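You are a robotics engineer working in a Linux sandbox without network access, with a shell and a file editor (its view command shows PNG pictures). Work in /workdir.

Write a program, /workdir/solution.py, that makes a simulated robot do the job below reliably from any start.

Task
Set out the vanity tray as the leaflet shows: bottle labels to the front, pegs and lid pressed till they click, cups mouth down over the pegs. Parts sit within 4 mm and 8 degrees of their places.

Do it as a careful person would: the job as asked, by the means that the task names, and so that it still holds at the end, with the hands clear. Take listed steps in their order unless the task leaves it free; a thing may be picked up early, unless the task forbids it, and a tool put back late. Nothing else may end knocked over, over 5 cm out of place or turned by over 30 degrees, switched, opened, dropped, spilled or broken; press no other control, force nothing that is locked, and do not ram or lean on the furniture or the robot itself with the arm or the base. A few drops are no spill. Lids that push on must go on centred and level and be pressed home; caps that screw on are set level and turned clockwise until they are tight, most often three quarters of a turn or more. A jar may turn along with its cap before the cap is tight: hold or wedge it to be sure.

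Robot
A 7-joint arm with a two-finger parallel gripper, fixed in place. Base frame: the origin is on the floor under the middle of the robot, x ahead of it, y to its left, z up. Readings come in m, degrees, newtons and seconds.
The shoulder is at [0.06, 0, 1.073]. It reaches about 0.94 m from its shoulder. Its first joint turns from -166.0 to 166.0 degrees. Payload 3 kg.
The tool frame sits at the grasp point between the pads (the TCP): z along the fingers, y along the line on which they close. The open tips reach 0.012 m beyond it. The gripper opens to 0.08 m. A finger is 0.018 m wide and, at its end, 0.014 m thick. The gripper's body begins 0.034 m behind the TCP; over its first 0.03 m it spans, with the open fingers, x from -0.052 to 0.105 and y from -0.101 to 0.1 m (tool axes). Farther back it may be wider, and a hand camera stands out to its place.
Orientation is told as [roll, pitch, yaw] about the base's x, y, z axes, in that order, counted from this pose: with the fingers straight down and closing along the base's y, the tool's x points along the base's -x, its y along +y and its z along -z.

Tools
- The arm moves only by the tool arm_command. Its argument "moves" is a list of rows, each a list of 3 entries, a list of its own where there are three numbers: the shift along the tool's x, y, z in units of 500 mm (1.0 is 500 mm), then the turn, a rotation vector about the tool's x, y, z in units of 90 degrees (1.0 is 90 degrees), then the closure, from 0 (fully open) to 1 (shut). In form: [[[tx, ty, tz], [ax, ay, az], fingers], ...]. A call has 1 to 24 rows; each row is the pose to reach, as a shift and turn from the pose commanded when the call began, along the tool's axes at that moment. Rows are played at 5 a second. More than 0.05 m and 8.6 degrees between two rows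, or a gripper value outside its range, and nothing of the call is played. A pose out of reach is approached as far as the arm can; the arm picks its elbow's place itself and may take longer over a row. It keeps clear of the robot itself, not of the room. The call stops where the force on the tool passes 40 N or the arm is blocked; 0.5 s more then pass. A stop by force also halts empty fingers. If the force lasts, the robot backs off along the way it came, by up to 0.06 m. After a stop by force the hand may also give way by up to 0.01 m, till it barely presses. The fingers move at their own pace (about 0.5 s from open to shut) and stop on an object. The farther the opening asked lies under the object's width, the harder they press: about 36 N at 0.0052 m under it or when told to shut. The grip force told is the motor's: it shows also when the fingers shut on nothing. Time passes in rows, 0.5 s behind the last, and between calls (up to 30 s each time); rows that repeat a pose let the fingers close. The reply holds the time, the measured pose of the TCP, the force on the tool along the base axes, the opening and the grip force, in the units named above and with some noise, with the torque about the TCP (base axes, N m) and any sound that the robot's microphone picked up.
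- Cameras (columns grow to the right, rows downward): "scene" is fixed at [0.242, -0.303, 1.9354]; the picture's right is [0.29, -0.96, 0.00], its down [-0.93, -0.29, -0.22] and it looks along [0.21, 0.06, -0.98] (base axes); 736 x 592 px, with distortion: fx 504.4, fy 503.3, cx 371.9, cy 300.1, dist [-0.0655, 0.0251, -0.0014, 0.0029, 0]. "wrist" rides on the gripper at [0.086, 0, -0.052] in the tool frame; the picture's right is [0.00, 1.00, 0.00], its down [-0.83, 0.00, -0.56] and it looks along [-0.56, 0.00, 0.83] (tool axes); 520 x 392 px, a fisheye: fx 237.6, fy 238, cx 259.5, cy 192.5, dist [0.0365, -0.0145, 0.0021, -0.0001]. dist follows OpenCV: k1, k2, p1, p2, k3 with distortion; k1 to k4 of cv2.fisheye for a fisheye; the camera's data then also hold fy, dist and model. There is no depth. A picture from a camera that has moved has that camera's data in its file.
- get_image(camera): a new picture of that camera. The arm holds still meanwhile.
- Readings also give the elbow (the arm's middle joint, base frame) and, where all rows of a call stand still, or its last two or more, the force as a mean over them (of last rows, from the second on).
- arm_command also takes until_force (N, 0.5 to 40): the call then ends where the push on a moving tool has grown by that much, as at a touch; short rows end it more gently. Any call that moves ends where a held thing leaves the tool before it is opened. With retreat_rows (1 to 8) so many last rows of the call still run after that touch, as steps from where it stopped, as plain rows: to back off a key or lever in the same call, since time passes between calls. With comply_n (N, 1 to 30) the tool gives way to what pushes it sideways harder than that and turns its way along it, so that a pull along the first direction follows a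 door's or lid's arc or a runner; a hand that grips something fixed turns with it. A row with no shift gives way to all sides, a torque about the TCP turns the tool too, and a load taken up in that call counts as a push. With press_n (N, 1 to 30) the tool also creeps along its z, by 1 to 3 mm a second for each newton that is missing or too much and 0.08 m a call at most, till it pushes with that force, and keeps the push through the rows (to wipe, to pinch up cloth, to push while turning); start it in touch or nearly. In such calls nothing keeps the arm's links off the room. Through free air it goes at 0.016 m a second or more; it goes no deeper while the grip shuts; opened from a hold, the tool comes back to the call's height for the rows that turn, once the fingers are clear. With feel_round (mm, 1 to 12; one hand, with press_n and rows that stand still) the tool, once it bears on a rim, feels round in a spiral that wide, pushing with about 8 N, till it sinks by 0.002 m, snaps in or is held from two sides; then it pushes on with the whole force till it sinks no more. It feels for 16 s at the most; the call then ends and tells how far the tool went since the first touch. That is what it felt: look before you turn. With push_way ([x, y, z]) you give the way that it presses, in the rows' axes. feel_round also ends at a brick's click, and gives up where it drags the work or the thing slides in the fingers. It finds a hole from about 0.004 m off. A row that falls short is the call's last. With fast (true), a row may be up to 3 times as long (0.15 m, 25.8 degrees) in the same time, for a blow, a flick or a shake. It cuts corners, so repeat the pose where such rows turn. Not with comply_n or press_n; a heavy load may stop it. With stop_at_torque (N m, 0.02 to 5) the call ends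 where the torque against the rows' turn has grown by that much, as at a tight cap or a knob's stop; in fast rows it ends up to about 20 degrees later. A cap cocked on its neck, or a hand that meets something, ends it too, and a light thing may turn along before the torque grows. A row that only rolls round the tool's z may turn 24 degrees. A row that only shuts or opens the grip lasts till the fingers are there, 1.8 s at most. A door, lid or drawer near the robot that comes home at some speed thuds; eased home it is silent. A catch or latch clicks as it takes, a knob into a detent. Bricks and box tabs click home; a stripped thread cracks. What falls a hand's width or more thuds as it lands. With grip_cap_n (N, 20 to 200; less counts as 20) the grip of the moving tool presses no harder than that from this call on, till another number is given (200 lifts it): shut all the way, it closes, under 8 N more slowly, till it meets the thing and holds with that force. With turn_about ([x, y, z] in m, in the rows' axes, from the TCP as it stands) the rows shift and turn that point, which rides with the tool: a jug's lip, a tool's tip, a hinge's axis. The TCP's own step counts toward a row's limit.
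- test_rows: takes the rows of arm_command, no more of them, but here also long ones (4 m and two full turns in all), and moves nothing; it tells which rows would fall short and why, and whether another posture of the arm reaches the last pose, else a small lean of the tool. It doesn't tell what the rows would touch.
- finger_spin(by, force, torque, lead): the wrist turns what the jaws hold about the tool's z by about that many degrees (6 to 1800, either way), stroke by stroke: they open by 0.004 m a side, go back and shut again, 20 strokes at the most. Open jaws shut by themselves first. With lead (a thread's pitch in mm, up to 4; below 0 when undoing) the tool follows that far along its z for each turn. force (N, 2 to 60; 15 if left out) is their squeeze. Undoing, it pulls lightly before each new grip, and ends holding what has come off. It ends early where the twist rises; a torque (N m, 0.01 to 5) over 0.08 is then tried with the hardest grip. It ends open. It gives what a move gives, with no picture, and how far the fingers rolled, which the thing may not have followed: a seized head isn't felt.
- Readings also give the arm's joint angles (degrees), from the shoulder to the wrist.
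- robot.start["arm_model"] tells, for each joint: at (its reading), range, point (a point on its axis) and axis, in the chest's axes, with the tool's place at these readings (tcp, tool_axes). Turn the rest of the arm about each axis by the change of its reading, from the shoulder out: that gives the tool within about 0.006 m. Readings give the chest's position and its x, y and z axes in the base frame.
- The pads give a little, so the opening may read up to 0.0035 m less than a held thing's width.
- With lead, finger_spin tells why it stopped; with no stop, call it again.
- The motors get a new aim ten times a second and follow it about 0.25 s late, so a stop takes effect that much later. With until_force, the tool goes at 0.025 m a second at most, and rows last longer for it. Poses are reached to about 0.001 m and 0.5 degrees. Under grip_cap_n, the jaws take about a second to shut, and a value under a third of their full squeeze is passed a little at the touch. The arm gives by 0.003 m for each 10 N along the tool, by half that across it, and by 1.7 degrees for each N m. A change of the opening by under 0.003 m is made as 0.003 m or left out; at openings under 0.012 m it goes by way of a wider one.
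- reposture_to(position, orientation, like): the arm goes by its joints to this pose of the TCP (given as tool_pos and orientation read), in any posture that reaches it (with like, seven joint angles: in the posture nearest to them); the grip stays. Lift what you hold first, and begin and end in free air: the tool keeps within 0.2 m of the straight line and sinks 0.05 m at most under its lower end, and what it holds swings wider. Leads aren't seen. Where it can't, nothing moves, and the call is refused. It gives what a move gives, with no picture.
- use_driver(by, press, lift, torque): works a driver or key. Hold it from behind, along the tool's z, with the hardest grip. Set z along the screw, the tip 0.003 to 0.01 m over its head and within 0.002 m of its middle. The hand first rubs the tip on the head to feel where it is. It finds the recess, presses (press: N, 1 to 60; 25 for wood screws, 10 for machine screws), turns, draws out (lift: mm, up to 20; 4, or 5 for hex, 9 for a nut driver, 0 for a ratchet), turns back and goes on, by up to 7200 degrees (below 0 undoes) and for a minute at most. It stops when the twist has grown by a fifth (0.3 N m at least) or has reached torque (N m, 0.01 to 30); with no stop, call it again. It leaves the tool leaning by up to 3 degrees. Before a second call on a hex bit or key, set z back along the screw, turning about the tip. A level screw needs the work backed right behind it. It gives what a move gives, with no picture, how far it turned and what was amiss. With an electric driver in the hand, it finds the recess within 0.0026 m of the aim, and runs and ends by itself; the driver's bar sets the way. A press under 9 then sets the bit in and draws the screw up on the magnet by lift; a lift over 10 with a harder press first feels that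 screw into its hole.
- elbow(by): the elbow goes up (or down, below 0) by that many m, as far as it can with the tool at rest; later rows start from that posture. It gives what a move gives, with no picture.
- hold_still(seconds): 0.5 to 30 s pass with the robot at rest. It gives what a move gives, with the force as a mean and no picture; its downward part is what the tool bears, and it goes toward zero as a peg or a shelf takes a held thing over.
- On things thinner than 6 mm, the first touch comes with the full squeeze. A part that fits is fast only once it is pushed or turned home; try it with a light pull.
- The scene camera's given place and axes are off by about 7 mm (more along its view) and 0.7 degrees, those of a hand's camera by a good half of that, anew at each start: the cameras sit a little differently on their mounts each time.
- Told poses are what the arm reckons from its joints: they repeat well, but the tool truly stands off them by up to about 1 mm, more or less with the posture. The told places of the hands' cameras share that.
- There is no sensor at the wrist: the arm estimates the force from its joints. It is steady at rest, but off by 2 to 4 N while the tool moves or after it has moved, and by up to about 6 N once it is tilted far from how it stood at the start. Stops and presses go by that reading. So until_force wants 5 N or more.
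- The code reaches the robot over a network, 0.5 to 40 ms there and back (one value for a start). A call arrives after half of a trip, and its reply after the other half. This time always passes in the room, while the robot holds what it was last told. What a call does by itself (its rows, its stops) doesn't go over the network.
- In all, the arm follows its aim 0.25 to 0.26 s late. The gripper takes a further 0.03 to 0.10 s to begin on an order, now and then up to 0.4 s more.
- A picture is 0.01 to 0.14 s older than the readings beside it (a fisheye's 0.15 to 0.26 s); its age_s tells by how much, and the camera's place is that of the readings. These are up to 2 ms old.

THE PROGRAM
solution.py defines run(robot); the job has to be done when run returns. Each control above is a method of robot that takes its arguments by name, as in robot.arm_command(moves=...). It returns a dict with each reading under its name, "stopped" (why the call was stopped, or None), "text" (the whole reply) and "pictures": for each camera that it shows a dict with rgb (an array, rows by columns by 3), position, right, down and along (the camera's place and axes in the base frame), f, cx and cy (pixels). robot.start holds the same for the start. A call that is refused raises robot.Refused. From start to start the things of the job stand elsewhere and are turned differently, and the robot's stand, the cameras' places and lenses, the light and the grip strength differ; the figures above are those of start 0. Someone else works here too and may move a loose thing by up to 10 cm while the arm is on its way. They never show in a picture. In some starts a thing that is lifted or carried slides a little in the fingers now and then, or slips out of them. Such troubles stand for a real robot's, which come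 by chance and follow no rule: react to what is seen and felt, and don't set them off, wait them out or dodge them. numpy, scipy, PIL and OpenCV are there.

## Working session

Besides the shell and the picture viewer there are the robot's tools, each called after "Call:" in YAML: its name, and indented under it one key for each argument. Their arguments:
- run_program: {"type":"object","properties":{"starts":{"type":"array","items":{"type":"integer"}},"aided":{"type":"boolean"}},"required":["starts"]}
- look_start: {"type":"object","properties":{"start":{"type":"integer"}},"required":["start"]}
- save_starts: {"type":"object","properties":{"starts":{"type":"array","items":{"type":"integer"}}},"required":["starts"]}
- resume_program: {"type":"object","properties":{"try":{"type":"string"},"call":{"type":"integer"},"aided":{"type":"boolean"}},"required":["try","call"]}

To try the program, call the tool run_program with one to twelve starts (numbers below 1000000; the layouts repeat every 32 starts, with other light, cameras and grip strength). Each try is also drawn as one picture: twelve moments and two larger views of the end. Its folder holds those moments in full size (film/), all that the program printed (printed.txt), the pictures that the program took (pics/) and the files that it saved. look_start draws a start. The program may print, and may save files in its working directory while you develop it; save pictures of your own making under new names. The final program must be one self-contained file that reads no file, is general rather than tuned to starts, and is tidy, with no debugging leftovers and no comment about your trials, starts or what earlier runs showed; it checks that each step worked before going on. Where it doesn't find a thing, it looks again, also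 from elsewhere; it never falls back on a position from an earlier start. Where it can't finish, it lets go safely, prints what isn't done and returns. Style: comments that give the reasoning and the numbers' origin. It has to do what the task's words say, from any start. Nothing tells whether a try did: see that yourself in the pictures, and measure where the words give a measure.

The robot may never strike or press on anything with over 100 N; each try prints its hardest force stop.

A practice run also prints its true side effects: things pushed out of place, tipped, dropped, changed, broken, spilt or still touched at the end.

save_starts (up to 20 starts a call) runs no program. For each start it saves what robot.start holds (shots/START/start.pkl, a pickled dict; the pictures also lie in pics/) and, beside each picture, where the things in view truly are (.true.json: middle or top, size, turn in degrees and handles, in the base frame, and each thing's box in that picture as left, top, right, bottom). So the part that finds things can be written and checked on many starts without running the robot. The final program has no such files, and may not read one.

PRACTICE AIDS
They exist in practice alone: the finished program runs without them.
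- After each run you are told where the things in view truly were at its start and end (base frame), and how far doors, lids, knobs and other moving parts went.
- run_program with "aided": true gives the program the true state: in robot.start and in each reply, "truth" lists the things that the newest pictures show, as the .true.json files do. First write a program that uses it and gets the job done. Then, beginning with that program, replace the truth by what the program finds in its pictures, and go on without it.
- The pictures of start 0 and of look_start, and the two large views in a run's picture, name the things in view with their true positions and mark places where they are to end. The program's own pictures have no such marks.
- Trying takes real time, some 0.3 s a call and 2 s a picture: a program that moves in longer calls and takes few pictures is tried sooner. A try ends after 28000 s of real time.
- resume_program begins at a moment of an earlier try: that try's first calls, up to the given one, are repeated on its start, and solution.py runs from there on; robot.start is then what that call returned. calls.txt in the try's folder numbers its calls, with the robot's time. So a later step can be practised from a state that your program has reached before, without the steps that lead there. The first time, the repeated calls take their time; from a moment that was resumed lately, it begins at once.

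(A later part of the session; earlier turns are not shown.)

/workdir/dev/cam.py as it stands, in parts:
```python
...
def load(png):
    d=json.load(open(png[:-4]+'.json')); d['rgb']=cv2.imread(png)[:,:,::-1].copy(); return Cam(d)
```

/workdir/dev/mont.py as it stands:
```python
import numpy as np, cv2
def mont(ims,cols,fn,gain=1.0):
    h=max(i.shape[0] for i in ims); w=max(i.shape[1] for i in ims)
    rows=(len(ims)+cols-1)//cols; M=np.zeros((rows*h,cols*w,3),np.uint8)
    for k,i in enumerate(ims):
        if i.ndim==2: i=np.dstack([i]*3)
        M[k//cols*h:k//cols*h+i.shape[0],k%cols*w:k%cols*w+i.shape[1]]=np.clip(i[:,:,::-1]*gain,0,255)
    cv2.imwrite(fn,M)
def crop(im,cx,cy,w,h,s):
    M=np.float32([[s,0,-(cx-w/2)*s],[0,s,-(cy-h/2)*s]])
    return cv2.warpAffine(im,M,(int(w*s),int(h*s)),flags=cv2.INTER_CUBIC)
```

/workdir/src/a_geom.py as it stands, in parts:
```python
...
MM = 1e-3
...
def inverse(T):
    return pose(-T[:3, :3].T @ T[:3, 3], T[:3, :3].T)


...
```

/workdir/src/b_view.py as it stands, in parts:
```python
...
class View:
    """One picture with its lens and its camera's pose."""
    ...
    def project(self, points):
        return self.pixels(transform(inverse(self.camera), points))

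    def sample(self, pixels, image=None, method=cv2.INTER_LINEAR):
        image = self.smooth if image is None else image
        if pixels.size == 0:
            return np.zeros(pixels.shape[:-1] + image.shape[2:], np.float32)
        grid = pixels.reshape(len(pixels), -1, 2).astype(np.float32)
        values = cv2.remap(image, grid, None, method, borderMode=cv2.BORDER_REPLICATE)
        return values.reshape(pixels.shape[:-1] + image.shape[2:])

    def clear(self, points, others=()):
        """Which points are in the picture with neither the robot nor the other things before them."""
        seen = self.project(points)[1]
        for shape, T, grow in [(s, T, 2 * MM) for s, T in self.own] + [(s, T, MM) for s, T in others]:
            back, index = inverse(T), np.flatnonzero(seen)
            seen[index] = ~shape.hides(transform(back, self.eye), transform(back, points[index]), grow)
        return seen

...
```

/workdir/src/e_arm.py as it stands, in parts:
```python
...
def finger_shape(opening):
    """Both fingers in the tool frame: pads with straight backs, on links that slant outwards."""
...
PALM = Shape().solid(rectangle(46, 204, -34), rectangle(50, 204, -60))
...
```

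View /workdir/tmp/a.png

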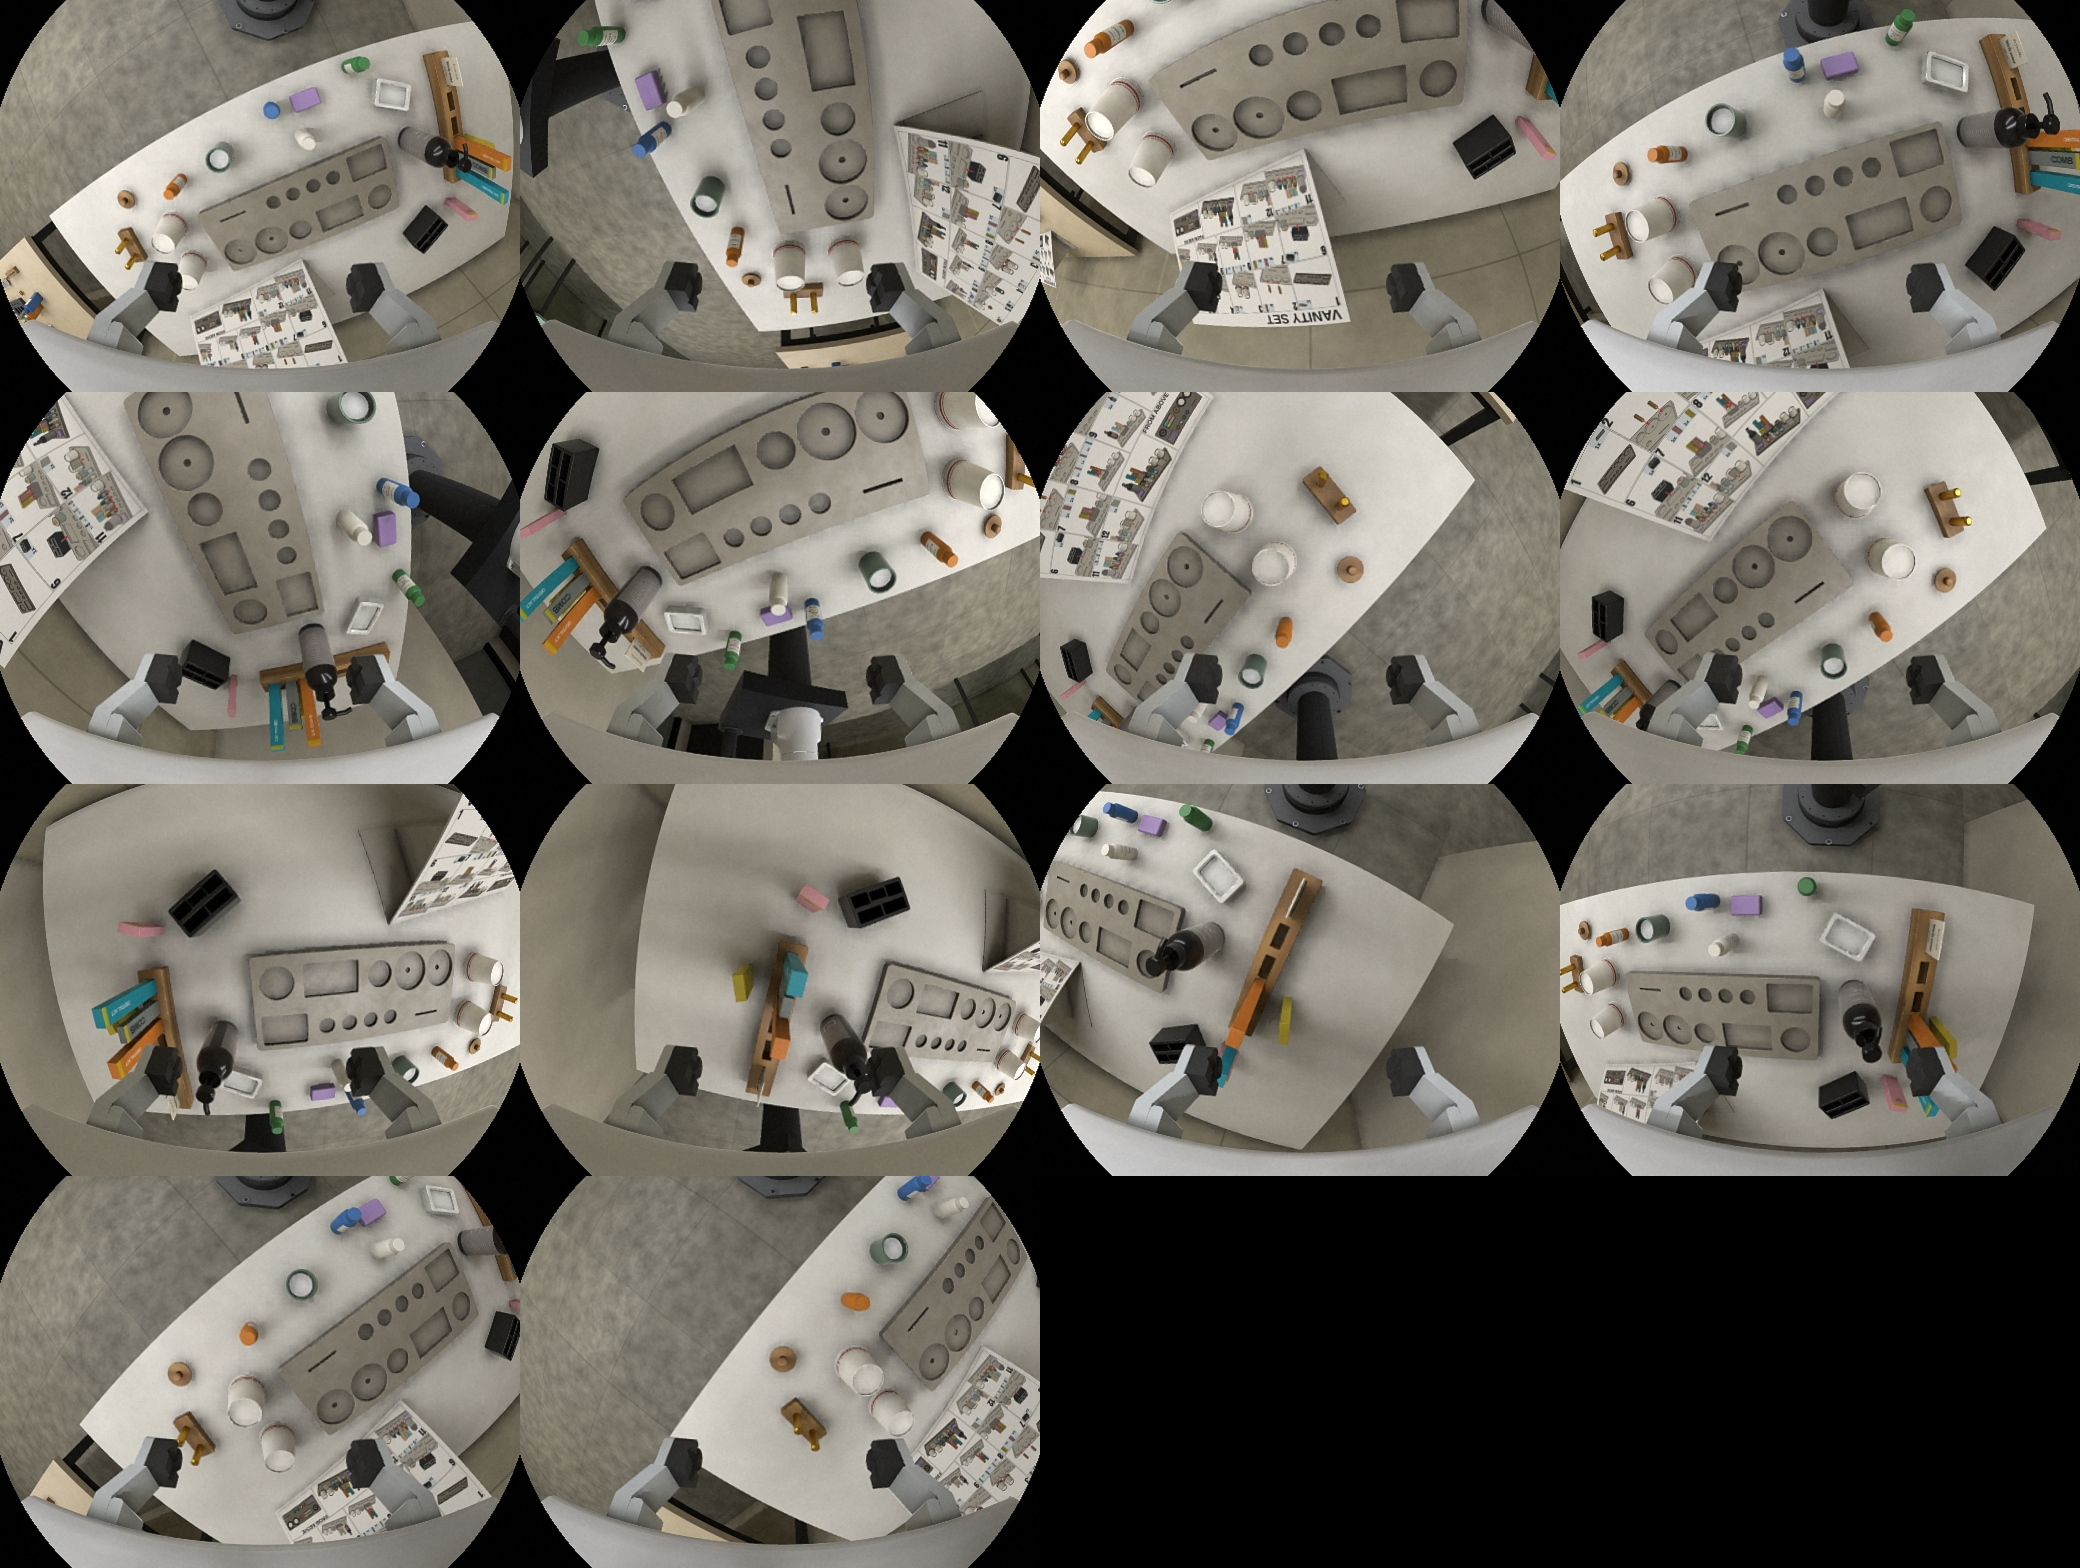

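Call:
run_program:
  starts: [1,2,3,4,5,6,8,9,10,11]
  aided: true

```text
start 1: the program ran to its end; ended at 50 s after 32 calls; force stops 0; side effects: none; picture: runs/008_start1/film.png
truly, at the start (base frame, m): hand wash dispenser middle [0.344, 0.558, 0.835], turned -9.0 degrees; amenity caddy middle [0.27, 0.489, 0.771], turned -42.0 degrees; shower cap carton middle [0.132, 0.676, 0.79], turned 161.0 degrees; cotton bud carton middle [0.104, 0.593, 0.79], turned -55.0 degrees; teal dental kit middle [0.312, 0.711, 0.84], turned 47.0 degrees; comb carton middle [0.285, 0.682, 0.82], turned 47.0 degrees; orange dental kit middle [0.262, 0.657, 0.84], turned 47.0 degrees; welcome sign middle [0.153, 0.536, 0.785], turned 47.0 degrees; rinse cup middle [0.743, 0.099, 0.782], turned -3.0 degrees; rinse cup middle [0.797, 0.195, 0.782], turned -46.0 degrees; shampoo miniature middle [0.563, 0.097, 0.781], turned 45.0 degrees; conditioner miniature middle [0.412, 0.278, 0.781], turned -165.0 degrees; shower gel miniature middle [0.535, 0.187, 0.781], turned -167.0 degrees; body lotion miniature middle [0.313, 0.263, 0.781], turned -136.0 degrees; china soap dish middle [0.327, 0.368, 0.751], turned -27.0 degrees; lavender soap middle [0.511, 0.672, 0.75], turned -41.0 degrees
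truly, at the end (base frame, m): hand wash dispenser middle [0.344, 0.558, 0.835], turned -9.0 degrees; amenity caddy middle [0.27, 0.489, 0.771], turned -42.0 degrees; shower cap carton middle [0.132, 0.676, 0.79], turned 161.0 degrees; cotton bud carton middle [0.104, 0.593, 0.79], turned -55.0 degrees; teal dental kit middle [0.312, 0.711, 0.84], turned 47.0 degrees; comb carton middle [0.285, 0.682, 0.82], turned 47.0 degrees; orange dental kit middle [0.262, 0.657, 0.84], turned 47.0 degrees; welcome sign middle [0.153, 0.536, 0.785], turned 47.0 degrees; rinse cup middle [0.743, 0.099, 0.782], turned -3.0 degrees; rinse cup middle [0.797, 0.195, 0.782], turned -46.0 degrees; shampoo miniature middle [0.563, 0.097, 0.781], turned 45.0 degrees; conditioner miniature middle [0.412, 0.278, 0.781], turned -165.0 degrees; shower gel miniature middle [0.535, 0.187, 0.781], turned -167.0 degrees; body lotion miniature middle [0.313, 0.263, 0.781], turned -136.0 degrees; china soap dish middle [0.327, 0.368, 0.751], turned -27.0 degrees; lavender soap middle [0.511, 0.672, 0.75], turned -41.0 degrees
Fit(step=array([ 0.0014, -0.0013,  0.0021, -0.0021,  0.0014, -0.0007, -0.0003,  0.0025,  0.    ,  0.0001,  0.0002,  0.0023]), spread=array([0.0003, 0.0004, 0.0002, 0.0009, 0.0007, 0.0006, 0.0001, 0.0001, 0.0003, 0.0008, 0.0007, 0.0007]), support=np.float32(0.9769425), count=3034) [0.5677 0.356  0.74  ] -44.99366378422267

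start 2: the program ran to its end; ended at 51 s after 34 calls; force stops 0; side effects: none; picture: runs/008_start2/film.png
truly, at the start (base frame, m): hand wash dispenser middle [0.469, 0.684, 0.835], turned 104.0 degrees; amenity caddy middle [0.392, 0.281, 0.771], turned 44.0 degrees; shower cap carton middle [0.424, 0.388, 0.79], turned 144.0 degrees; cotton bud carton middle [0.221, 0.372, 0.79], turned -93.0 degrees; teal dental kit middle [0.431, 0.516, 0.84], turned 45.0 degrees; comb carton middle [0.403, 0.488, 0.82], turned 45.0 degrees; orange dental kit middle [0.379, 0.464, 0.84], turned 45.0 degrees; welcome sign middle [0.264, 0.348, 0.785], turned 45.0 degrees; rinse cup middle [0.838, -0.098, 0.782], turned -164.0 degrees; rinse cup middle [0.943, 0.044, 0.782], turned -65.0 degrees; shampoo miniature middle [0.551, 0.089, 0.781], turned 76.0 degrees; conditioner miniature middle [0.636, -0.023, 0.781], turned 143.0 degrees; shower gel miniature middle [0.56, 0.002, 0.781], turned -46.0 degrees; body lotion miniature middle [0.477, 0.054, 0.781], turned -74.0 degrees; china soap dish middle [0.293, 0.231, 0.751], turned -30.0 degrees; lavender soap middle [0.391, 0.164, 0.75], turned -33.0 degrees
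truly, at the end (base frame, m): hand wash dispenser middle [0.469, 0.684, 0.835], turned 104.0 degrees; amenity caddy middle [0.392, 0.281, 0.771], turned 44.0 degrees; shower cap carton middle [0.424, 0.388, 0.79], turned 144.0 degrees; cotton bud carton middle [0.221, 0.372, 0.79], turned -93.0 degrees; teal dental kit middle [0.431, 0.516, 0.84], turned 45.0 degrees; comb carton middle [0.403, 0.488, 0.82], turned 45.0 degrees; orange dental kit middle [0.379, 0.464, 0.84], turned 45.0 degrees; welcome sign middle [0.264, 0.348, 0.785], turned 45.0 degrees; rinse cup middle [0.838, -0.098, 0.782], turned -164.0 degrees; rinse cup middle [0.943, 0.044, 0.782], turned -65.0 degrees; shampoo miniature middle [0.551, 0.089, 0.781], turned 76.0 degrees; conditioner miniature middle [0.636, -0.023, 0.781], turned 143.0 degrees; shower gel miniature middle [0.56, 0.002, 0.781], turned -46.0 degrees; body lotion miniature middle [0.477, 0.054, 0.781], turned -74.0 degrees; china soap dish middle [0.293, 0.231, 0.751], turned -30.0 degrees; lavender soap middle [0.391, 0.164, 0.75], turned -33.0 degrees
Fit(step=array([-0.0015, -0.001 ,  0.0082, -0.0002,  0.0015, -0.0012,  0.0028,  0.0003, -0.    ,  0.0003,  0.0001,  0.0012]), spread=array([0.0003, 0.0004, 0.0002, 0.0009, 0.0008, 0.0008, 0.0001, 0.0001, 0.0002, 0.0008, 0.0007, 0.0008]), support=np.float32(0.97662556), count=2982) [0.6759 0.1806 0.74  ] -45.08001001490941

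start 3: the program ran to its end; ended at 58 s after 35 calls; force stops 0; side effects: none; picture: runs/008_start3/film.png
truly, at the start (base frame, m): hand wash dispenser middle [0.546, 0.098, 0.835], turned -167.0 degrees; amenity caddy middle [0.403, 0.133, 0.771], turned 5.0 degrees; shower cap carton middle [0.679, 0.14, 0.79], turned 153.0 degrees; cotton bud carton middle [0.468, 0.269, 0.79], turned -113.0 degrees; teal dental kit middle [0.57, 0.21, 0.84], turned 0.0 degrees; comb carton middle [0.53, 0.21, 0.82], turned 0.0 degrees; orange dental kit middle [0.496, 0.21, 0.84], turned 0.0 degrees; welcome sign middle [0.333, 0.209, 0.785], turned 0.0 degrees; rinse cup middle [0.428, -0.502, 0.782], turned -100.0 degrees; rinse cup middle [0.542, -0.558, 0.782], turned 23.0 degrees; shampoo miniature middle [0.349, -0.293, 0.781], turned 78.0 degrees; conditioner miniature middle [0.357, -0.118, 0.781], turned -59.0 degrees; shower gel miniature middle [0.284, -0.605, 0.781], turned -36.0 degrees; body lotion miniature middle [0.288, 0.14, 0.781], turned 64.0 degrees; china soap dish middle [0.312, 0.052, 0.751], turned -4.0 degrees; lavender soap middle [0.287, -0.123, 0.75], turned 149.0 degrees
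truly, at the end (base frame, m): hand wash dispenser middle [0.546, 0.098, 0.835], turned -167.0 degrees; amenity caddy middle [0.403, 0.133, 0.771], turned 5.0 degrees; shower cap carton middle [0.679, 0.14, 0.79], turned 153.0 degrees; cotton bud carton middle [0.468, 0.269, 0.79], turned -113.0 degrees; teal dental kit middle [0.57, 0.21, 0.84], turned 0.0 degrees; comb carton middle [0.53, 0.21, 0.82], turned 0.0 degrees; orange dental kit middle [0.496, 0.21, 0.84], turned 0.0 degrees; welcome sign middle [0.333, 0.209, 0.785], turned 0.0 degrees; rinse cup middle [0.428, -0.502, 0.782], turned -100.0 degrees; rinse cup middle [0.542, -0.558, 0.782], turned 23.0 degrees; shampoo miniature middle [0.349, -0.293, 0.781], turned 78.0 degrees; conditioner miniature middle [0.357, -0.118, 0.781], turned -59.0 degrees; shower gel miniature middle [0.284, -0.605, 0.781], turned -36.0 degrees; body lotion miniature middle [0.288, 0.14, 0.781], turned 64.0 degrees; china soap dish middle [0.312, 0.052, 0.751], turned -4.0 degrees; lavender soap middle [0.287, -0.123, 0.75], turned 149.0 degrees
Fit(step=array([ 0.0016,  0.0036,  0.0025,  0.0017,  0.0016, -0.0012,  0.0032,  0.0029, -0.0006,  0.0001,  0.0002,  0.0017]), spread=array([0.0003, 0.0004, 0.0002, 0.0011, 0.0008, 0.0004, 0.0001, 0.0001, 0.0003, 0.0007, 0.0008, 0.0006]), support=np.float32(0.9768163), count=2936) [ 0.5042 -0.1982  0.7394] -90.02259635294956

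start 4: the program ran to its end; ended at 49 s after 32 calls; force stops 0; side effects: none; picture: runs/008_start4/film.png
truly, at the start (base frame, m): hand wash dispenser middle [0.644, 0.463, 0.835], turned 69.0 degrees; amenity caddy middle [0.35, 0.409, 0.771], turned 66.0 degrees; shower cap carton middle [0.466, 0.658, 0.79], turned 106.0 degrees; cotton bud carton middle [0.563, 0.56, 0.79], turned 92.0 degrees; teal dental kit middle [0.326, 0.66, 0.84], turned 57.0 degrees; comb carton middle [0.305, 0.626, 0.82], turned 57.0 degrees; orange dental kit middle [0.286, 0.598, 0.84], turned 57.0 degrees; welcome sign middle [0.199, 0.46, 0.785], turned 57.0 degrees; rinse cup middle [0.77, -0.031, 0.782], turned -44.0 degrees; rinse cup middle [0.874, 0.04, 0.782], turned 136.0 degrees; shampoo miniature middle [0.541, 0.115, 0.781], turned -78.0 degrees; conditioner miniature middle [0.449, 0.146, 0.781], turned -120.0 degrees; shower gel miniature middle [0.508, 0.033, 0.781], turned 32.0 degrees; body lotion miniature middle [0.407, 0.193, 0.781], turned -12.0 degrees; china soap dish middle [0.24, 0.317, 0.751], turned -173.0 degrees; lavender soap middle [0.337, 0.238, 0.75], turned -36.0 degrees
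truly, at the end (base frame, m): hand wash dispenser middle [0.644, 0.463, 0.835], turned 69.0 degrees; amenity caddy middle [0.35, 0.409, 0.771], turned 66.0 degrees; shower cap carton middle [0.466, 0.658, 0.79], turned 106.0 degrees; cotton bud carton middle [0.563, 0.56, 0.79], turned 92.0 degrees; teal dental kit middle [0.326, 0.66, 0.84], turned 57.0 degrees; comb carton middle [0.305, 0.626, 0.82], turned 57.0 degrees; orange dental kit middle [0.286, 0.598, 0.84], turned 57.0 degrees; welcome sign middle [0.199, 0.46, 0.785], turned 57.0 degrees; rinse cup middle [0.77, -0.031, 0.782], turned -44.0 degrees; rinse cup middle [0.874, 0.04, 0.782], turned 136.0 degrees; shampoo miniature middle [0.541, 0.115, 0.781], turned -78.0 degrees; conditioner miniature middle [0.449, 0.146, 0.781], turned -120.0 degrees; shower gel miniature middle [0.508, 0.033, 0.781], turned 32.0 degrees; body lotion miniature middle [0.407, 0.193, 0.781], turned -12.0 degrees; china soap dish middle [0.24, 0.317, 0.751], turned -173.0 degrees; lavender soap middle [0.337, 0.238, 0.75], turned -36.0 degrees
Fit(step=array([-0.0035,  0.003 ,  0.0073,  0.0134, -0.0027,  0.0075,  0.0017, -0.0038, -0.0009,  0.0006,  0.0007, -0.0078]), spread=array([0.0003, 0.0004, 0.0002, 0.0009, 0.0008, 0.0008, 0.0001, 0.0001, 0.0003, 0.0008, 0.0007, 0.0008]), support=np.float32(0.987098), count=2998) [0.6031 0.2507 0.7391] -45.08134296077834

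start 5: the program ran to its end; ended at 50 s after 33 calls; force stops 0; side effects: none; picture: runs/008_start5/film.png
truly, at the start (base frame, m): hand wash dispenser middle [0.501, 0.556, 0.835], turned 172.0 degrees; amenity caddy middle [0.359, 0.398, 0.771], turned 46.0 degrees; shower cap carton middle [0.438, 0.448, 0.79], turned 50.0 degrees; cotton bud carton middle [0.268, 0.432, 0.79], turned -150.0 degrees; teal dental kit middle [0.395, 0.683, 0.84], turned 42.0 degrees; comb carton middle [0.366, 0.656, 0.82], turned 42.0 degrees; orange dental kit middle [0.34, 0.633, 0.84], turned 42.0 degrees; welcome sign middle [0.22, 0.523, 0.785], turned 42.0 degrees; rinse cup middle [0.783, -0.017, 0.782], turned -63.0 degrees; rinse cup middle [0.839, 0.087, 0.782], turned -31.0 degrees; shampoo miniature middle [0.431, 0.153, 0.781], turned 46.0 degrees; conditioner miniature middle [0.613, 0.521, 0.781], turned -124.0 degrees; shower gel miniature middle [0.63, -0.005, 0.781], turned 0.0 degrees; body lotion miniature middle [0.252, 0.265, 0.781], turned 167.0 degrees; china soap dish middle [0.227, 0.345, 0.751], turned -117.0 degrees; lavender soap middle [0.325, 0.223, 0.75], turned -33.0 degrees
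truly, at the end (base frame, m): hand wash dispenser middle [0.501, 0.556, 0.835], turned 172.0 degrees; amenity caddy middle [0.359, 0.398, 0.771], turned 46.0 degrees; shower cap carton middle [0.438, 0.448, 0.79], turned 50.0 degrees; cotton bud carton middle [0.268, 0.432, 0.79], turned -150.0 degrees; teal dental kit middle [0.395, 0.683, 0.84], turned 42.0 degrees; comb carton middle [0.366, 0.656, 0.82], turned 42.0 degrees; orange dental kit middle [0.34, 0.633, 0.84], turned 42.0 degrees; welcome sign middle [0.22, 0.523, 0.785], turned 42.0 degrees; rinse cup middle [0.783, -0.017, 0.782], turned -63.0 degrees; rinse cup middle [0.839, 0.087, 0.782], turned -31.0 degrees; shampoo miniature middle [0.431, 0.153, 0.781], turned 46.0 degrees; conditioner miniature middle [0.613, 0.521, 0.781], turned -124.0 degrees; shower gel miniature middle [0.63, -0.005, 0.781], turned 0.0 degrees; body lotion miniature middle [0.252, 0.265, 0.781], turned 167.0 degrees; china soap dish middle [0.227, 0.345, 0.751], turned -117.0 degrees; lavender soap middle [0.325, 0.223, 0.75], turned -33.0 degrees
Fit(step=array([-0.0032, -0.0007, -0.004 , -0.0019,  0.0058,  0.0004, -0.0012, -0.0003, -0.0008, -0.0004, -0.0006,  0.0015]), spread=array([0.0003, 0.0004, 0.0002, 0.0009, 0.0008, 0.0008, 0.0001, 0.0001, 0.0003, 0.0008, 0.0007, 0.0008]), support=np.float32(0.98201704), count=3025) [0.6048 0.2524 0.7392] -44.87756827585941

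start 6: the program ran to its end; ended at 48 s after 31 calls; force stops 0; side effects: none; picture: runs/008_start6/film.png
truly, at the start (base frame, m): hand wash dispenser middle [0.209, 0.524, 0.835], turned 159.0 degrees; amenity caddy middle [0.621, 0.478, 0.771], turned 34.0 degrees; shower cap carton middle [0.497, 0.456, 0.79], turned -4.0 degrees; cotton bud carton middle [0.446, 0.627, 0.79], turned -138.0 degrees; teal dental kit middle [0.36, 0.516, 0.84], turned 45.0 degrees; comb carton middle [0.332, 0.488, 0.82], turned 45.0 degrees; orange dental kit middle [0.308, 0.464, 0.84], turned 45.0 degrees; welcome sign middle [0.194, 0.348, 0.785], turned 45.0 degrees; rinse cup middle [0.785, -0.066, 0.782], turned -47.0 degrees; rinse cup middle [0.885, 0.006, 0.782], turned 91.0 degrees; shampoo miniature middle [0.775, -0.206, 0.781], turned 108.0 degrees; conditioner miniature middle [0.302, 0.136, 0.781], turned -29.0 degrees; shower gel miniature middle [0.499, -0.027, 0.781], turned -147.0 degrees; body lotion miniature middle [0.602, -0.182, 0.781], turned 53.0 degrees; china soap dish middle [0.287, 0.282, 0.751], turned 129.0 degrees; lavender soap middle [0.45, 0.069, 0.75], turned -125.0 degrees
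truly, at the end (base frame, m): hand wash dispenser middle [0.209, 0.524, 0.835], turned 159.0 degrees; amenity caddy middle [0.621, 0.478, 0.771], turned 34.0 degrees; shower cap carton middle [0.497, 0.456, 0.79], turned -4.0 degrees; cotton bud carton middle [0.446, 0.627, 0.79], turned -138.0 degrees; teal dental kit middle [0.36, 0.516, 0.84], turned 45.0 degrees; comb carton middle [0.332, 0.488, 0.82], turned 45.0 degrees; orange dental kit middle [0.308, 0.464, 0.84], turned 45.0 degrees; welcome sign middle [0.194, 0.348, 0.785], turned 45.0 degrees; rinse cup middle [0.785, -0.066, 0.782], turned -47.0 degrees; rinse cup middle [0.885, 0.006, 0.782], turned 91.0 degrees; shampoo miniature middle [0.775, -0.206, 0.781], turned 108.0 degrees; conditioner miniature middle [0.302, 0.136, 0.781], turned -29.0 degrees; shower gel miniature middle [0.499, -0.027, 0.781], turned -147.0 degrees; body lotion miniature middle [0.602, -0.182, 0.781], turned 53.0 degrees; china soap dish middle [0.287, 0.282, 0.751], turned 129.0 degrees; lavender soap middle [0.45, 0.069, 0.75], turned -125.0 degrees
Fit(step=array([ 0.0037,  0.0022, -0.0111,  0.0022,  0.0051, -0.005 , -0.0052,  0.0043, -0.0004,  0.0002,  0.0001,  0.0061]), spread=array([0.0003, 0.0004, 0.0002, 0.001 , 0.0008, 0.0008, 0.0001, 0.0001, 0.0003, 0.0008, 0.0007, 0.0008]), support=np.float32(0.9838159), count=3035) [0.6045 0.18   0.7396] -45.06860255351763

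start 8: the program ran to its end; ended at 51 s after 32 calls; force stops 0; side effects: none; picture: runs/008_start8/film.png
truly, at the start (base frame, m): hand wash dispenser middle [0.117, 0.588, 0.835], turned 131.0 degrees; amenity caddy middle [0.328, 0.482, 0.771], turned -152.0 degrees; shower cap carton middle [0.052, 0.523, 0.79], turned 132.0 degrees; cotton bud carton middle [0.059, 0.451, 0.79], turned 167.0 degrees; teal dental kit middle [0.29, 0.587, 0.84], turned 45.0 degrees; comb carton middle [0.261, 0.559, 0.82], turned 45.0 degrees; orange dental kit middle [0.237, 0.535, 0.84], turned 45.0 degrees; welcome sign middle [0.123, 0.419, 0.785], turned 45.0 degrees; rinse cup middle [0.685, -0.002, 0.782], turned -52.0 degrees; rinse cup middle [0.825, 0.131, 0.782], turned -146.0 degrees; shampoo miniature middle [0.54, 0.017, 0.781], turned 111.0 degrees; conditioner miniature middle [0.176, 0.344, 0.781], turned 179.0 degrees; shower gel miniature middle [0.381, 0.147, 0.781], turned -157.0 degrees; body lotion miniature middle [0.481, 0.04, 0.781], turned -131.0 degrees; china soap dish middle [0.266, 0.304, 0.751], turned -78.0 degrees; lavender soap middle [0.295, 0.162, 0.75], turned -127.0 degrees
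truly, at the end (base frame, m): hand wash dispenser middle [0.117, 0.588, 0.835], turned 131.0 degrees; amenity caddy middle [0.328, 0.482, 0.771], turned -152.0 degrees; shower cap carton middle [0.052, 0.523, 0.79], turned 132.0 degrees; cotton bud carton middle [0.059, 0.451, 0.79], turned 167.0 degrees; teal dental kit middle [0.29, 0.587, 0.84], turned 45.0 degrees; comb carton middle [0.261, 0.559, 0.82], turned 45.0 degrees; orange dental kit middle [0.237, 0.535, 0.84], turned 45.0 degrees; welcome sign middle [0.123, 0.419, 0.785], turned 45.0 degrees; rinse cup middle [0.685, -0.002, 0.782], turned -52.0 degrees; rinse cup middle [0.825, 0.131, 0.782], turned -146.0 degrees; shampoo miniature middle [0.54, 0.017, 0.781], turned 111.0 degrees; conditioner miniature middle [0.176, 0.344, 0.781], turned 179.0 degrees; shower gel miniature middle [0.381, 0.147, 0.781], turned -157.0 degrees; body lotion miniature middle [0.481, 0.04, 0.781], turned -131.0 degrees; china soap dish middle [0.266, 0.304, 0.751], turned -78.0 degrees; lavender soap middle [0.295, 0.162, 0.75], turned -127.0 degrees
Fit(step=array([-0.0025, -0.0004, -0.0036,  0.0024,  0.0014, -0.0074, -0.0015, -0.003 , -0.0003, -0.0003, -0.0003, -0.0022]), spread=array([0.0003, 0.0004, 0.0002, 0.0011, 0.0008, 0.0008, 0.0001, 0.0001, 0.0003, 0.0008, 0.0007, 0.0008]), support=np.float32(0.94222575), count=3025) [0.5336 0.2513 0.7397] -44.88262389195355

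start 9: the program ran to its end; ended at 52 s after 34 calls; force stops 0; side effects: none; picture: runs/008_start9/film.png
truly, at the start (base frame, m): hand wash dispenser middle [0.558, 0.715, 0.835], turned 141.0 degrees; amenity caddy middle [0.24, 0.515, 0.771], turned 30.0 degrees; shower cap carton middle [0.35, 0.508, 0.79], turned -165.0 degrees; cotton bud carton middle [0.424, 0.783, 0.79], turned -162.0 degrees; teal dental kit middle [0.244, 0.666, 0.84], turned 45.0 degrees; comb carton middle [0.215, 0.637, 0.82], turned 45.0 degrees; orange dental kit middle [0.191, 0.613, 0.84], turned 45.0 degrees; welcome sign middle [0.077, 0.497, 0.785], turned 45.0 degrees; rinse cup middle [0.707, 0.004, 0.782], turned -108.0 degrees; rinse cup middle [0.814, 0.146, 0.782], turned -10.0 degrees; shampoo miniature middle [0.575, 0.006, 0.781], turned -47.0 degrees; conditioner miniature middle [0.348, 0.246, 0.781], turned -87.0 degrees; shower gel miniature middle [0.531, 0.154, 0.781], turned -140.0 degrees; body lotion miniature middle [0.415, 0.167, 0.781], turned -24.0 degrees; china soap dish middle [0.172, 0.396, 0.751], turned -112.0 degrees; lavender soap middle [0.256, 0.283, 0.75], turned -57.0 degrees
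truly, at the end (base frame, m): hand wash dispenser middle [0.558, 0.715, 0.835], turned 141.0 degrees; amenity caddy middle [0.24, 0.515, 0.771], turned 30.0 degrees; shower cap carton middle [0.35, 0.508, 0.79], turned -165.0 degrees; cotton bud carton middle [0.424, 0.783, 0.79], turned -162.0 degrees; teal dental kit middle [0.244, 0.666, 0.84], turned 45.0 degrees; comb carton middle [0.215, 0.637, 0.82], turned 45.0 degrees; orange dental kit middle [0.191, 0.613, 0.84], turned 45.0 degrees; welcome sign middle [0.077, 0.497, 0.785], turned 45.0 degrees; rinse cup middle [0.707, 0.004, 0.782], turned -108.0 degrees; rinse cup middle [0.814, 0.146, 0.782], turned -10.0 degrees; shampoo miniature middle [0.575, 0.006, 0.781], turned -47.0 degrees; conditioner miniature middle [0.348, 0.246, 0.781], turned -87.0 degrees; shower gel miniature middle [0.531, 0.154, 0.781], turned -140.0 degrees; body lotion miniature middle [0.415, 0.167, 0.781], turned -24.0 degrees; china soap dish middle [0.172, 0.396, 0.751], turned -112.0 degrees; lavender soap middle [0.256, 0.283, 0.75], turned -57.0 degrees
Fit(step=array([-0.0018, -0.0063, -0.0005, -0.0078,  0.002 , -0.0012, -0.0021, -0.0011, -0.0009, -0.0004, -0.0003,  0.0032]), spread=array([0.0003, 0.0004, 0.0002, 0.001 , 0.0007, 0.0007, 0.0001, 0.0001, 0.0003, 0.0008, 0.0007, 0.0008]), support=np.float32(0.9761437), count=3056) [0.5323 0.3218 0.7391] -44.814812061304636

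start 10: the program ran to its end; ended at 49 s after 32 calls; force stops 0; side effects: none; picture: runs/008_start10/film.png
truly, at the start (base frame, m): hand wash dispenser middle [0.141, 0.722, 0.835], turned -70.0 degrees; amenity caddy middle [0.313, 0.578, 0.771], turned 51.0 degrees; shower cap carton middle [0.072, 0.596, 0.79], turned 179.0 degrees; cotton bud carton middle [0.43, 0.698, 0.79], turned -5.0 degrees; teal dental kit middle [0.296, 0.712, 0.84], turned 46.0 degrees; comb carton middle [0.268, 0.683, 0.82], turned 46.0 degrees; orange dental kit middle [0.244, 0.658, 0.84], turned 46.0 degrees; welcome sign middle [0.132, 0.54, 0.785], turned 46.0 degrees; rinse cup middle [0.712, 0.131, 0.782], turned 99.0 degrees; rinse cup middle [0.824, 0.186, 0.782], turned -31.0 degrees; shampoo miniature middle [0.412, 0.239, 0.781], turned -8.0 degrees; conditioner miniature middle [0.621, 0.576, 0.781], turned -56.0 degrees; shower gel miniature middle [0.801, 0.296, 0.781], turned -135.0 degrees; body lotion miniature middle [0.374, 0.293, 0.781], turned 176.0 degrees; china soap dish middle [0.198, 0.422, 0.751], turned 149.0 degrees; lavender soap middle [0.3, 0.372, 0.75], turned -56.0 degrees
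truly, at the end (base frame, m): hand wash dispenser middle [0.141, 0.722, 0.835], turned -70.0 degrees; amenity caddy middle [0.313, 0.578, 0.771], turned 51.0 degrees; shower cap carton middle [0.072, 0.596, 0.79], turned 179.0 degrees; cotton bud carton middle [0.43, 0.698, 0.79], turned -5.0 degrees; teal dental kit middle [0.296, 0.712, 0.84], turned 46.0 degrees; comb carton middle [0.268, 0.683, 0.82], turned 46.0 degrees; orange dental kit middle [0.244, 0.658, 0.84], turned 46.0 degrees; welcome sign middle [0.132, 0.54, 0.785], turned 46.0 degrees; rinse cup middle [0.712, 0.131, 0.782], turned 99.0 degrees; rinse cup middle [0.824, 0.186, 0.782], turned -31.0 degrees; shampoo miniature middle [0.412, 0.239, 0.781], turned -8.0 degrees; conditioner miniature middle [0.621, 0.576, 0.781], turned -56.0 degrees; shower gel miniature middle [0.801, 0.296, 0.781], turned -135.0 degrees; body lotion miniature middle [0.374, 0.293, 0.781], turned 176.0 degrees; china soap dish middle [0.198, 0.422, 0.751], turned 149.0 degrees; lavender soap middle [0.3, 0.372, 0.75], turned -56.0 degrees
Fit(step=array([ 0.0011,  0.0031, -0.0012,  0.0002,  0.0011, -0.0058,  0.0006,  0.0019, -0.0005, -0.0003, -0.0001,  0.0063]), spread=array([0.0002, 0.0004, 0.0002, 0.001 , 0.0006, 0.0006, 0.0001, 0.0001, 0.0003, 0.0008, 0.0007, 0.0007]), support=np.float32(0.98958963), count=3057) [0.5339 0.3932 0.7395] -44.98606624163297

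start 11: the program ran to its end; ended at 51 s after 33 calls; force stops 0; side effects: none; picture: runs/008_start11/film.png
truly, at the start (base frame, m): hand wash dispenser middle [0.487, 0.531, 0.835], turned 175.0 degrees; amenity caddy middle [0.311, 0.385, 0.771], turned 21.0 degrees; shower cap carton middle [0.649, 0.475, 0.79], turned 3.0 degrees; cotton bud carton middle [0.354, 0.635, 0.79], turned 47.0 degrees; teal dental kit middle [0.303, 0.539, 0.84], turned 36.0 degrees; comb carton middle [0.271, 0.516, 0.82], turned 36.0 degrees; orange dental kit middle [0.243, 0.496, 0.84], turned 36.0 degrees; welcome sign middle [0.111, 0.4, 0.785], turned 36.0 degrees; rinse cup middle [0.633, -0.103, 0.782], turned -71.0 degrees; rinse cup middle [0.805, -0.044, 0.782], turned -58.0 degrees; shampoo miniature middle [0.436, 0.06, 0.781], turned -137.0 degrees; conditioner miniature middle [0.344, 0.234, 0.781], turned -107.0 degrees; shower gel miniature middle [0.711, -0.158, 0.781], turned 62.0 degrees; body lotion miniature middle [0.36, 0.155, 0.781], turned 31.0 degrees; china soap dish middle [0.204, 0.296, 0.751], turned 29.0 degrees; lavender soap middle [0.277, 0.196, 0.75], turned -30.0 degrees
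truly, at the end (base frame, m): hand wash dispenser middle [0.487, 0.531, 0.835], turned 175.0 degrees; amenity caddy middle [0.311, 0.385, 0.771], turned 21.0 degrees; shower cap carton middle [0.649, 0.475, 0.79], turned 3.0 degrees; cotton bud carton middle [0.354, 0.635, 0.79], turned 47.0 degrees; teal dental kit middle [0.303, 0.539, 0.84], turned 36.0 degrees; comb carton middle [0.271, 0.516, 0.82], turned 36.0 degrees; orange dental kit middle [0.243, 0.496, 0.84], turned 36.0 degrees; welcome sign middle [0.111, 0.4, 0.785], turned 36.0 degrees; rinse cup middle [0.633, -0.103, 0.782], turned -71.0 degrees; rinse cup middle [0.805, -0.044, 0.782], turned -58.0 degrees; shampoo miniature middle [0.436, 0.06, 0.781], turned -137.0 degrees; conditioner miniature middle [0.344, 0.234, 0.781], turned -107.0 degrees; shower gel miniature middle [0.711, -0.158, 0.781], turned 62.0 degrees; body lotion miniature middle [0.36, 0.155, 0.781], turned 31.0 degrees; china soap dish middle [0.204, 0.296, 0.751], turned 29.0 degrees; lavender soap middle [0.277, 0.196, 0.75], turned -30.0 degrees
Fit(step=array([ 0.0015,  0.0011, -0.0025,  0.0052, -0.0068, -0.0079, -0.0015, -0.0029, -0.0004, -0.0004, -0.0003,  0.0047]), spread=array([0.0003, 0.0004, 0.0002, 0.001 , 0.0008, 0.0008, 0.0001, 0.0001, 0.0002, 0.0008, 0.0007, 0.0008]), support=np.float32(0.9860556), count=3029) [0.5696 0.2161 0.7396] -44.950030934993286
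```

```bash
cd /workdir; cat >> dev/common.py <<'E'
def load_run(d,first=0,last=None):
    L=pickle.load(open(d+'/log.pkl','rb')); views=[]
    fs=sorted(glob.glob(d+'/pics/*_wrist.png'),key=lambda f:int(os.path.basename(f).split('_')[0]))[1:]
    metas=[m for m in L['pics'] if m['camera']=='wrist']
    for f,m in list(zip(fs,metas))[first:last]:
        p=json.load(open(f[:-4]+'.json')); p['rgb']=cv2.imread(f)[:,:,::-1].copy(); v=View(p)
        v.camera=v.told@L['mount_error']; v.tool=v.told@inverse(L['mount']); v.own=[(PALM,v.tool),(finger_shape(m['width']),v.tool)]
        v.meta=m; v.file=f; views.append(v)
    return L,views
def truth_of(L):
    out=[]
    for tr in [L['start'].get('truth')]+[m['truth'] for m in L['pics']]:
        if not tr: continue
        if isinstance(tr,dict):
            lists=[tr['things']] if 'things' in tr else [x['things'] if isinstance(x,dict) else x for x in tr.values()]
        else: lists=[tr]
        for l in lists:
            for t in l:
                if 'centre' in t and not any(o['name']==t['name'] and np.linalg.norm(np.subtract(o['centre'],t['centre']))<0.005 for o in out): out.append(t)
    return out
SURVEYS={int(d.split('start')[1]):d for d in sorted(glob.glob('/workdir/runs/00[78]_start*'))}
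E
python3 - <<'E'
exec(open('/workdir/dev/common.py').read())
L,V=load_run(SURVEYS[7])
print(type(L['start']['truth']), str(L['start']['truth'])[:300])
for n,d in sorted(SURVEYS.items()):
    L=pickle.load(open(d+'/log.pkl','rb'))
    T=truth_of(L); print(n,len(T),[ (t['name'],t['centre'],t['size'],t['yaw']) for t in T[16:]] if n in(0,1) else [t['name'] for t in T[16:]])
E
```

```text
<class 'list'> [{'name': 'hand wash dispenser', 'centre': [0.432, 0.48, 0.835], 'size': [0.058, 0.066, 0.191], 'yaw': -53.0, 'tilt': 0, 'foot_top_z': [0.74, 0.931]}, {'name': 'amenity caddy', 'centre': [0.607, 0.651, 0.771], 'size': [0.1, 0.058, 0.062], 'yaw': -11.0, 'tilt': 0, 'foot_top_z': [0.74, 0.802]}, {'name
0 16 []
1 16 []
2 18 ['cotton pad jar', 'cup peg']
3 16 []
4 17 ['cotton pad jar']
5 16 []
6 16 []
7 16 []
8 16 []
9 16 []
10 16 []
11 16 []
```

```bash
cd /workdir; cat > dev/t6.py <<'E'
exec(open('/workdir/dev/common.py').read())
def white(v):
    px=v.smooth[::4,::4].reshape(-1,3); s=px.sum(1)
    return np.median(px[s>np.percentile(s,80)],0)
def tint(rgb,w):
    l=np.log((rgb+6)/(w+6)); return np.stack([l[...,0]-l[...,1],l[...,2]-l[...,1],np.log(((rgb+6)/(w+6)).max(-1))],-1)
Z={'hand wash dispenser':[125,145],'amenity caddy':[50],'shower cap carton':[96,60],'cotton bud carton':[96,60],'teal dental kit':[186,150],'comb carton':[146,120],'orange dental kit':[186,150],'welcome sign':[70],'rinse cup':[70],
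'shampoo miniature':[75,58],'conditioner miniature':[75,58],'shower gel miniature':[75,58],'body lotion miniature':[75,58],'china soap dish':[12],'lavender soap':[12]}
R={}
for n,d in sorted(SURVEYS.items()):
    L,V=load_run(d); W=[white(v) for v in V]
    print(n,np.round(np.median(W,0)),np.round(np.std([tint(w,np.median(W,0)) for w in W],0),3))
    for t in truth_of(L)[:16]:
        for z in Z[t['name']]:
            p=np.array([[*t['centre'][:2],t['foot_top_z'][0]+z*MM]]); c=[]
            for v,w in zip(V,W):
                if v.clear(p)[0] and np.linalg.norm(v.eye-p)<0.55: c.append(tint(v.sample(v.project(p)[0])[0],w))
            if c: R.setdefault((t['name'],z),[]).append(np.median(c,0))
for k,c in R.items(): print(k,np.round(np.median(c,0),2),np.round(np.min(c,0),2),np.round(np.max(c,0),2))
E
python3 dev/t6.py
```

```text
0 [153. 153. 141.] [0.003 0.011 0.081]
1 [247. 232. 206.] [0.027 0.016 0.085]
2 [190. 176. 153.] [0.003 0.004 0.078]
3 [180. 160. 139.] [0.004 0.009 0.073]
4 [200. 188. 170.] [0.006 0.007 0.063]
5 [171. 172. 166.] [0.004 0.009 0.093]
6 [197. 190. 167.] [0.004 0.009 0.05 ]
7 [160. 157. 150.] [0.005 0.008 0.049]
8 [168. 158. 141.] [0.005 0.007 0.061]
9 [171. 164. 151.] [0.004 0.006 0.07 ]
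10 [200. 190. 175.] [0.005 0.008 0.093]
11 [203. 187. 168.] [0.005 0.01  0.052]
('hand wash dispenser', 125) [ 0.05 -0.04 -1.76] [ 0.02 -0.11 -2.35] [ 0.13  0.02 -1.53]
('hand wash dispenser', 145) [ 0.03 -0.04 -2.21] [-0.02 -0.11 -2.61] [ 0.12  0.01 -1.87]
('amenity caddy', 50) [ 0.01 -0.   -1.78] [-0.   -0.04 -2.72] [ 0.03  0.01 -1.35]
('shower cap carton', 96) [ 0.09 -1.03 -0.11] [ 0.08 -1.09 -0.28] [ 0.1  -0.87 -0.05]
('shower cap carton', 60) [ 0.09 -1.07 -0.21] [ 0.08 -1.12 -0.34] [ 0.11 -0.83 -0.1 ]
('cotton bud carton', 96) [ 0.29  0.05 -0.09] [ 0.22 -0.26 -0.16] [0.32 0.06 0.09]
('cotton bud carton', 60) [ 0.31  0.05 -0.22] [ 0.29 -0.03 -0.46] [ 0.34  0.06 -0.1 ]
('teal dental kit', 186) [-0.8   0.1  -0.28] [-0.96  0.04 -0.34] [-0.68  0.13 -0.16]
('teal dental kit', 150) [-0.74  0.11 -0.32] [-0.95  0.08 -0.59] [-0.5   0.12 -0.26]
('comb carton', 146) [ 0.01 -0.3  -0.43] [-0.03 -0.63 -0.54] [ 0.03 -0.09 -0.37]
('comb carton', 120) [-0.07 -0.04 -0.7 ] [-0.09 -0.17 -0.93] [-0.05 -0.02 -0.44]
('orange dental kit', 186) [ 0.45 -0.76 -0.05] [ 0.42 -0.87 -0.15] [ 0.48 -0.71  0.01]
('orange dental kit', 150) [ 0.47 -0.72 -0.19] [ 0.42 -0.79 -0.26] [ 0.48 -0.58 -0.12]
('welcome sign', 70) [ 0.04 -0.09 -0.19] [ 0.03 -0.12 -0.4 ] [ 0.06 -0.08 -0.09]
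('rinse cup', 70) [-0.  -0.   0.1] [-0.04 -0.01  0.02] [0.   0.1  0.21]
('shampoo miniature', 75) [ 0.39 -0.59 -0.01] [ 0.36 -0.69 -0.04] [ 0.42 -0.46  0.01]
('shampoo miniature', 58) [ 0.46 -0.76 -0.39] [ 0.44 -0.84 -0.48] [ 0.47 -0.7  -0.23]
('conditioner miniature', 75) [ 0.   -0.02  0.07] [-0.03 -0.04 -0.08] [0.01 0.   0.13]
('conditioner miniature', 58) [ 0.02 -0.06 -0.21] [ 0.   -0.1  -0.35] [ 0.03 -0.03 -0.09]
('shower gel miniature', 75) [-0.42 -0.37 -0.31] [-0.48 -0.43 -0.51] [-0.38 -0.31 -0.24]
('shower gel miniature', 58) [-0.43 -0.45 -0.68] [-0.48 -0.47 -0.85] [-0.38 -0.42 -0.58]
('body lotion miniature', 75) [-0.36  0.38 -0.12] [-0.4   0.33 -0.34] [-0.3   0.4  -0.06]
('body lotion miniature', 58) [-0.35  0.35 -0.52] [-0.4   0.33 -0.7 ] [-0.33  0.39 -0.37]
('china soap dish', 12) [-0.01  0.    0.04] [-0.01 -0.03 -0.1 ] [0.01 0.01 0.08]
('lavender soap', 12) [ 0.15  0.31 -0.08] [ 0.12  0.28 -0.16] [ 0.17  0.34 -0.  ]
```

```bash
cd /workdir; python3 dev/t3.py; python3 - <<'E'
exec(open('/workdir/dev/common.py').read())
L=pickle.load(open('runs/005_start0/log.pkl','rb'))
print({k:len(v) for k,v in L.items()})
for n in (2,4):
    print(truth_of(pickle.load(open(SURVEYS[n]+'/log.pkl','rb')))[16:])
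E
```

```text
peg
  pos [ 0.4926 -0.663   0.74  ] -0.0 r=7.9(0.1) h=82.1(0.3) c=2.9(0.3) support 0.53
peg
  pos [ 0.5425 -0.6657  0.74  ] -0.0 r=7.8(0.1) h=82.2(0.3) c=3.9(0.3) support 0.62
holder
  pos [ 0.5175 -0.6646  0.74  ] -3.2 l=99.3(0.3) w=38.9(0.2) h=19.9(0.2) support 0.74
[ 0.3546 -0.5232  0.7472]
lid
  pos [ 0.3544 -0.5231  0.74  ] -0.0 r=23.8(0.1) h=10.8(0.2) k=7.9(0.1) t=24.4(0.3) z=5.8(0.4) support 0.82
cup
  pos [ 0.6477 -0.5867  0.74  ] -0.0 r0=36.0(0.3) r1=25.7(0.1) h=84.9(0.2) rs=34.3(0.3) zs=12.7(0.8) support 0.70
bottle
  pos [ 0.4044 -0.3979  0.74  ] -0.0 r=13.6(0.1) s=62.6(0.6) c=10.0(0.1) h=83.5(0.2) support 0.75
pink
  pos [ 0.3521 -0.2446  0.74  ] 105.5 l=39.6(0.2) w=16.3(0.2) h=100.2(0.2) support 0.86
caddy
  pos [0.4    0.0246 0.74  ] 0.7 l=97.9(0.2) w=56.3(0.1) h=62.4(0.1) fx=22.7(0.1) fy=-13.1(0.1) fl=42.2(0.3) fw=18.8(0.2) bx=31.0(0.1) by=12.5(0.1) bl=28.0(0.2) bw=19.4(0.2) cw=15.6(0.3) support 0.74
dish
  pos [0.5613 0.3129 0.74  ] -91.6 l=81.9(0.3) w=56.0(0.3) h=21.6(0.4) a=68.2(0.5) b=44.2(0.5) support 0.65
disp
  pos [ 0.8209 -0.0653  0.74  ] 38.0 r=28.7(0.2) c=15.9(0.2) c0=137.9(3.0) c1=152.5(0.4) hr=11.7(0.2) h0=179.1(0.4) h=189.0(0.3) support 0.55
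jar
  pos [ 0.4911 -0.7519  0.74  ] 0.0 r=23.3(0.1) h=55.0(0.1) ri=23.7(0.2) support 0.68
{'tray': 15, 'pegs': 3, 'lid': 2, 'cup': 2, 'blue': 3, 'white': 3, 'pink': 2, 'caddy': 3, 'sign': 1, 'dish': 1, 'kits': 3, 'disp': 2}
[{'name': 'cotton pad jar', 'centre': [0.72, -0.075, 0.768], 'size': [0.048, 0.048, 0.055], 'yaw': -22.0, 'tilt': 0, 'foot_top_z': [0.74, 0.795]}, {'name': 'cup peg', 'centre': [0.914, -0.158, 0.785], 'size': [0.016, 0.016, 0.061], 'yaw': -57.0, 'tilt': 0, 'foot_top_z': [0.754, 0.815]}]
[{'name': 'cotton pad jar', 'centre': [0.847, -0.081, 0.768], 'size': [0.048, 0.048, 0.055], 'yaw': -5.0, 'tilt': 0, 'foot_top_z': [0.74, 0.795]}]
```

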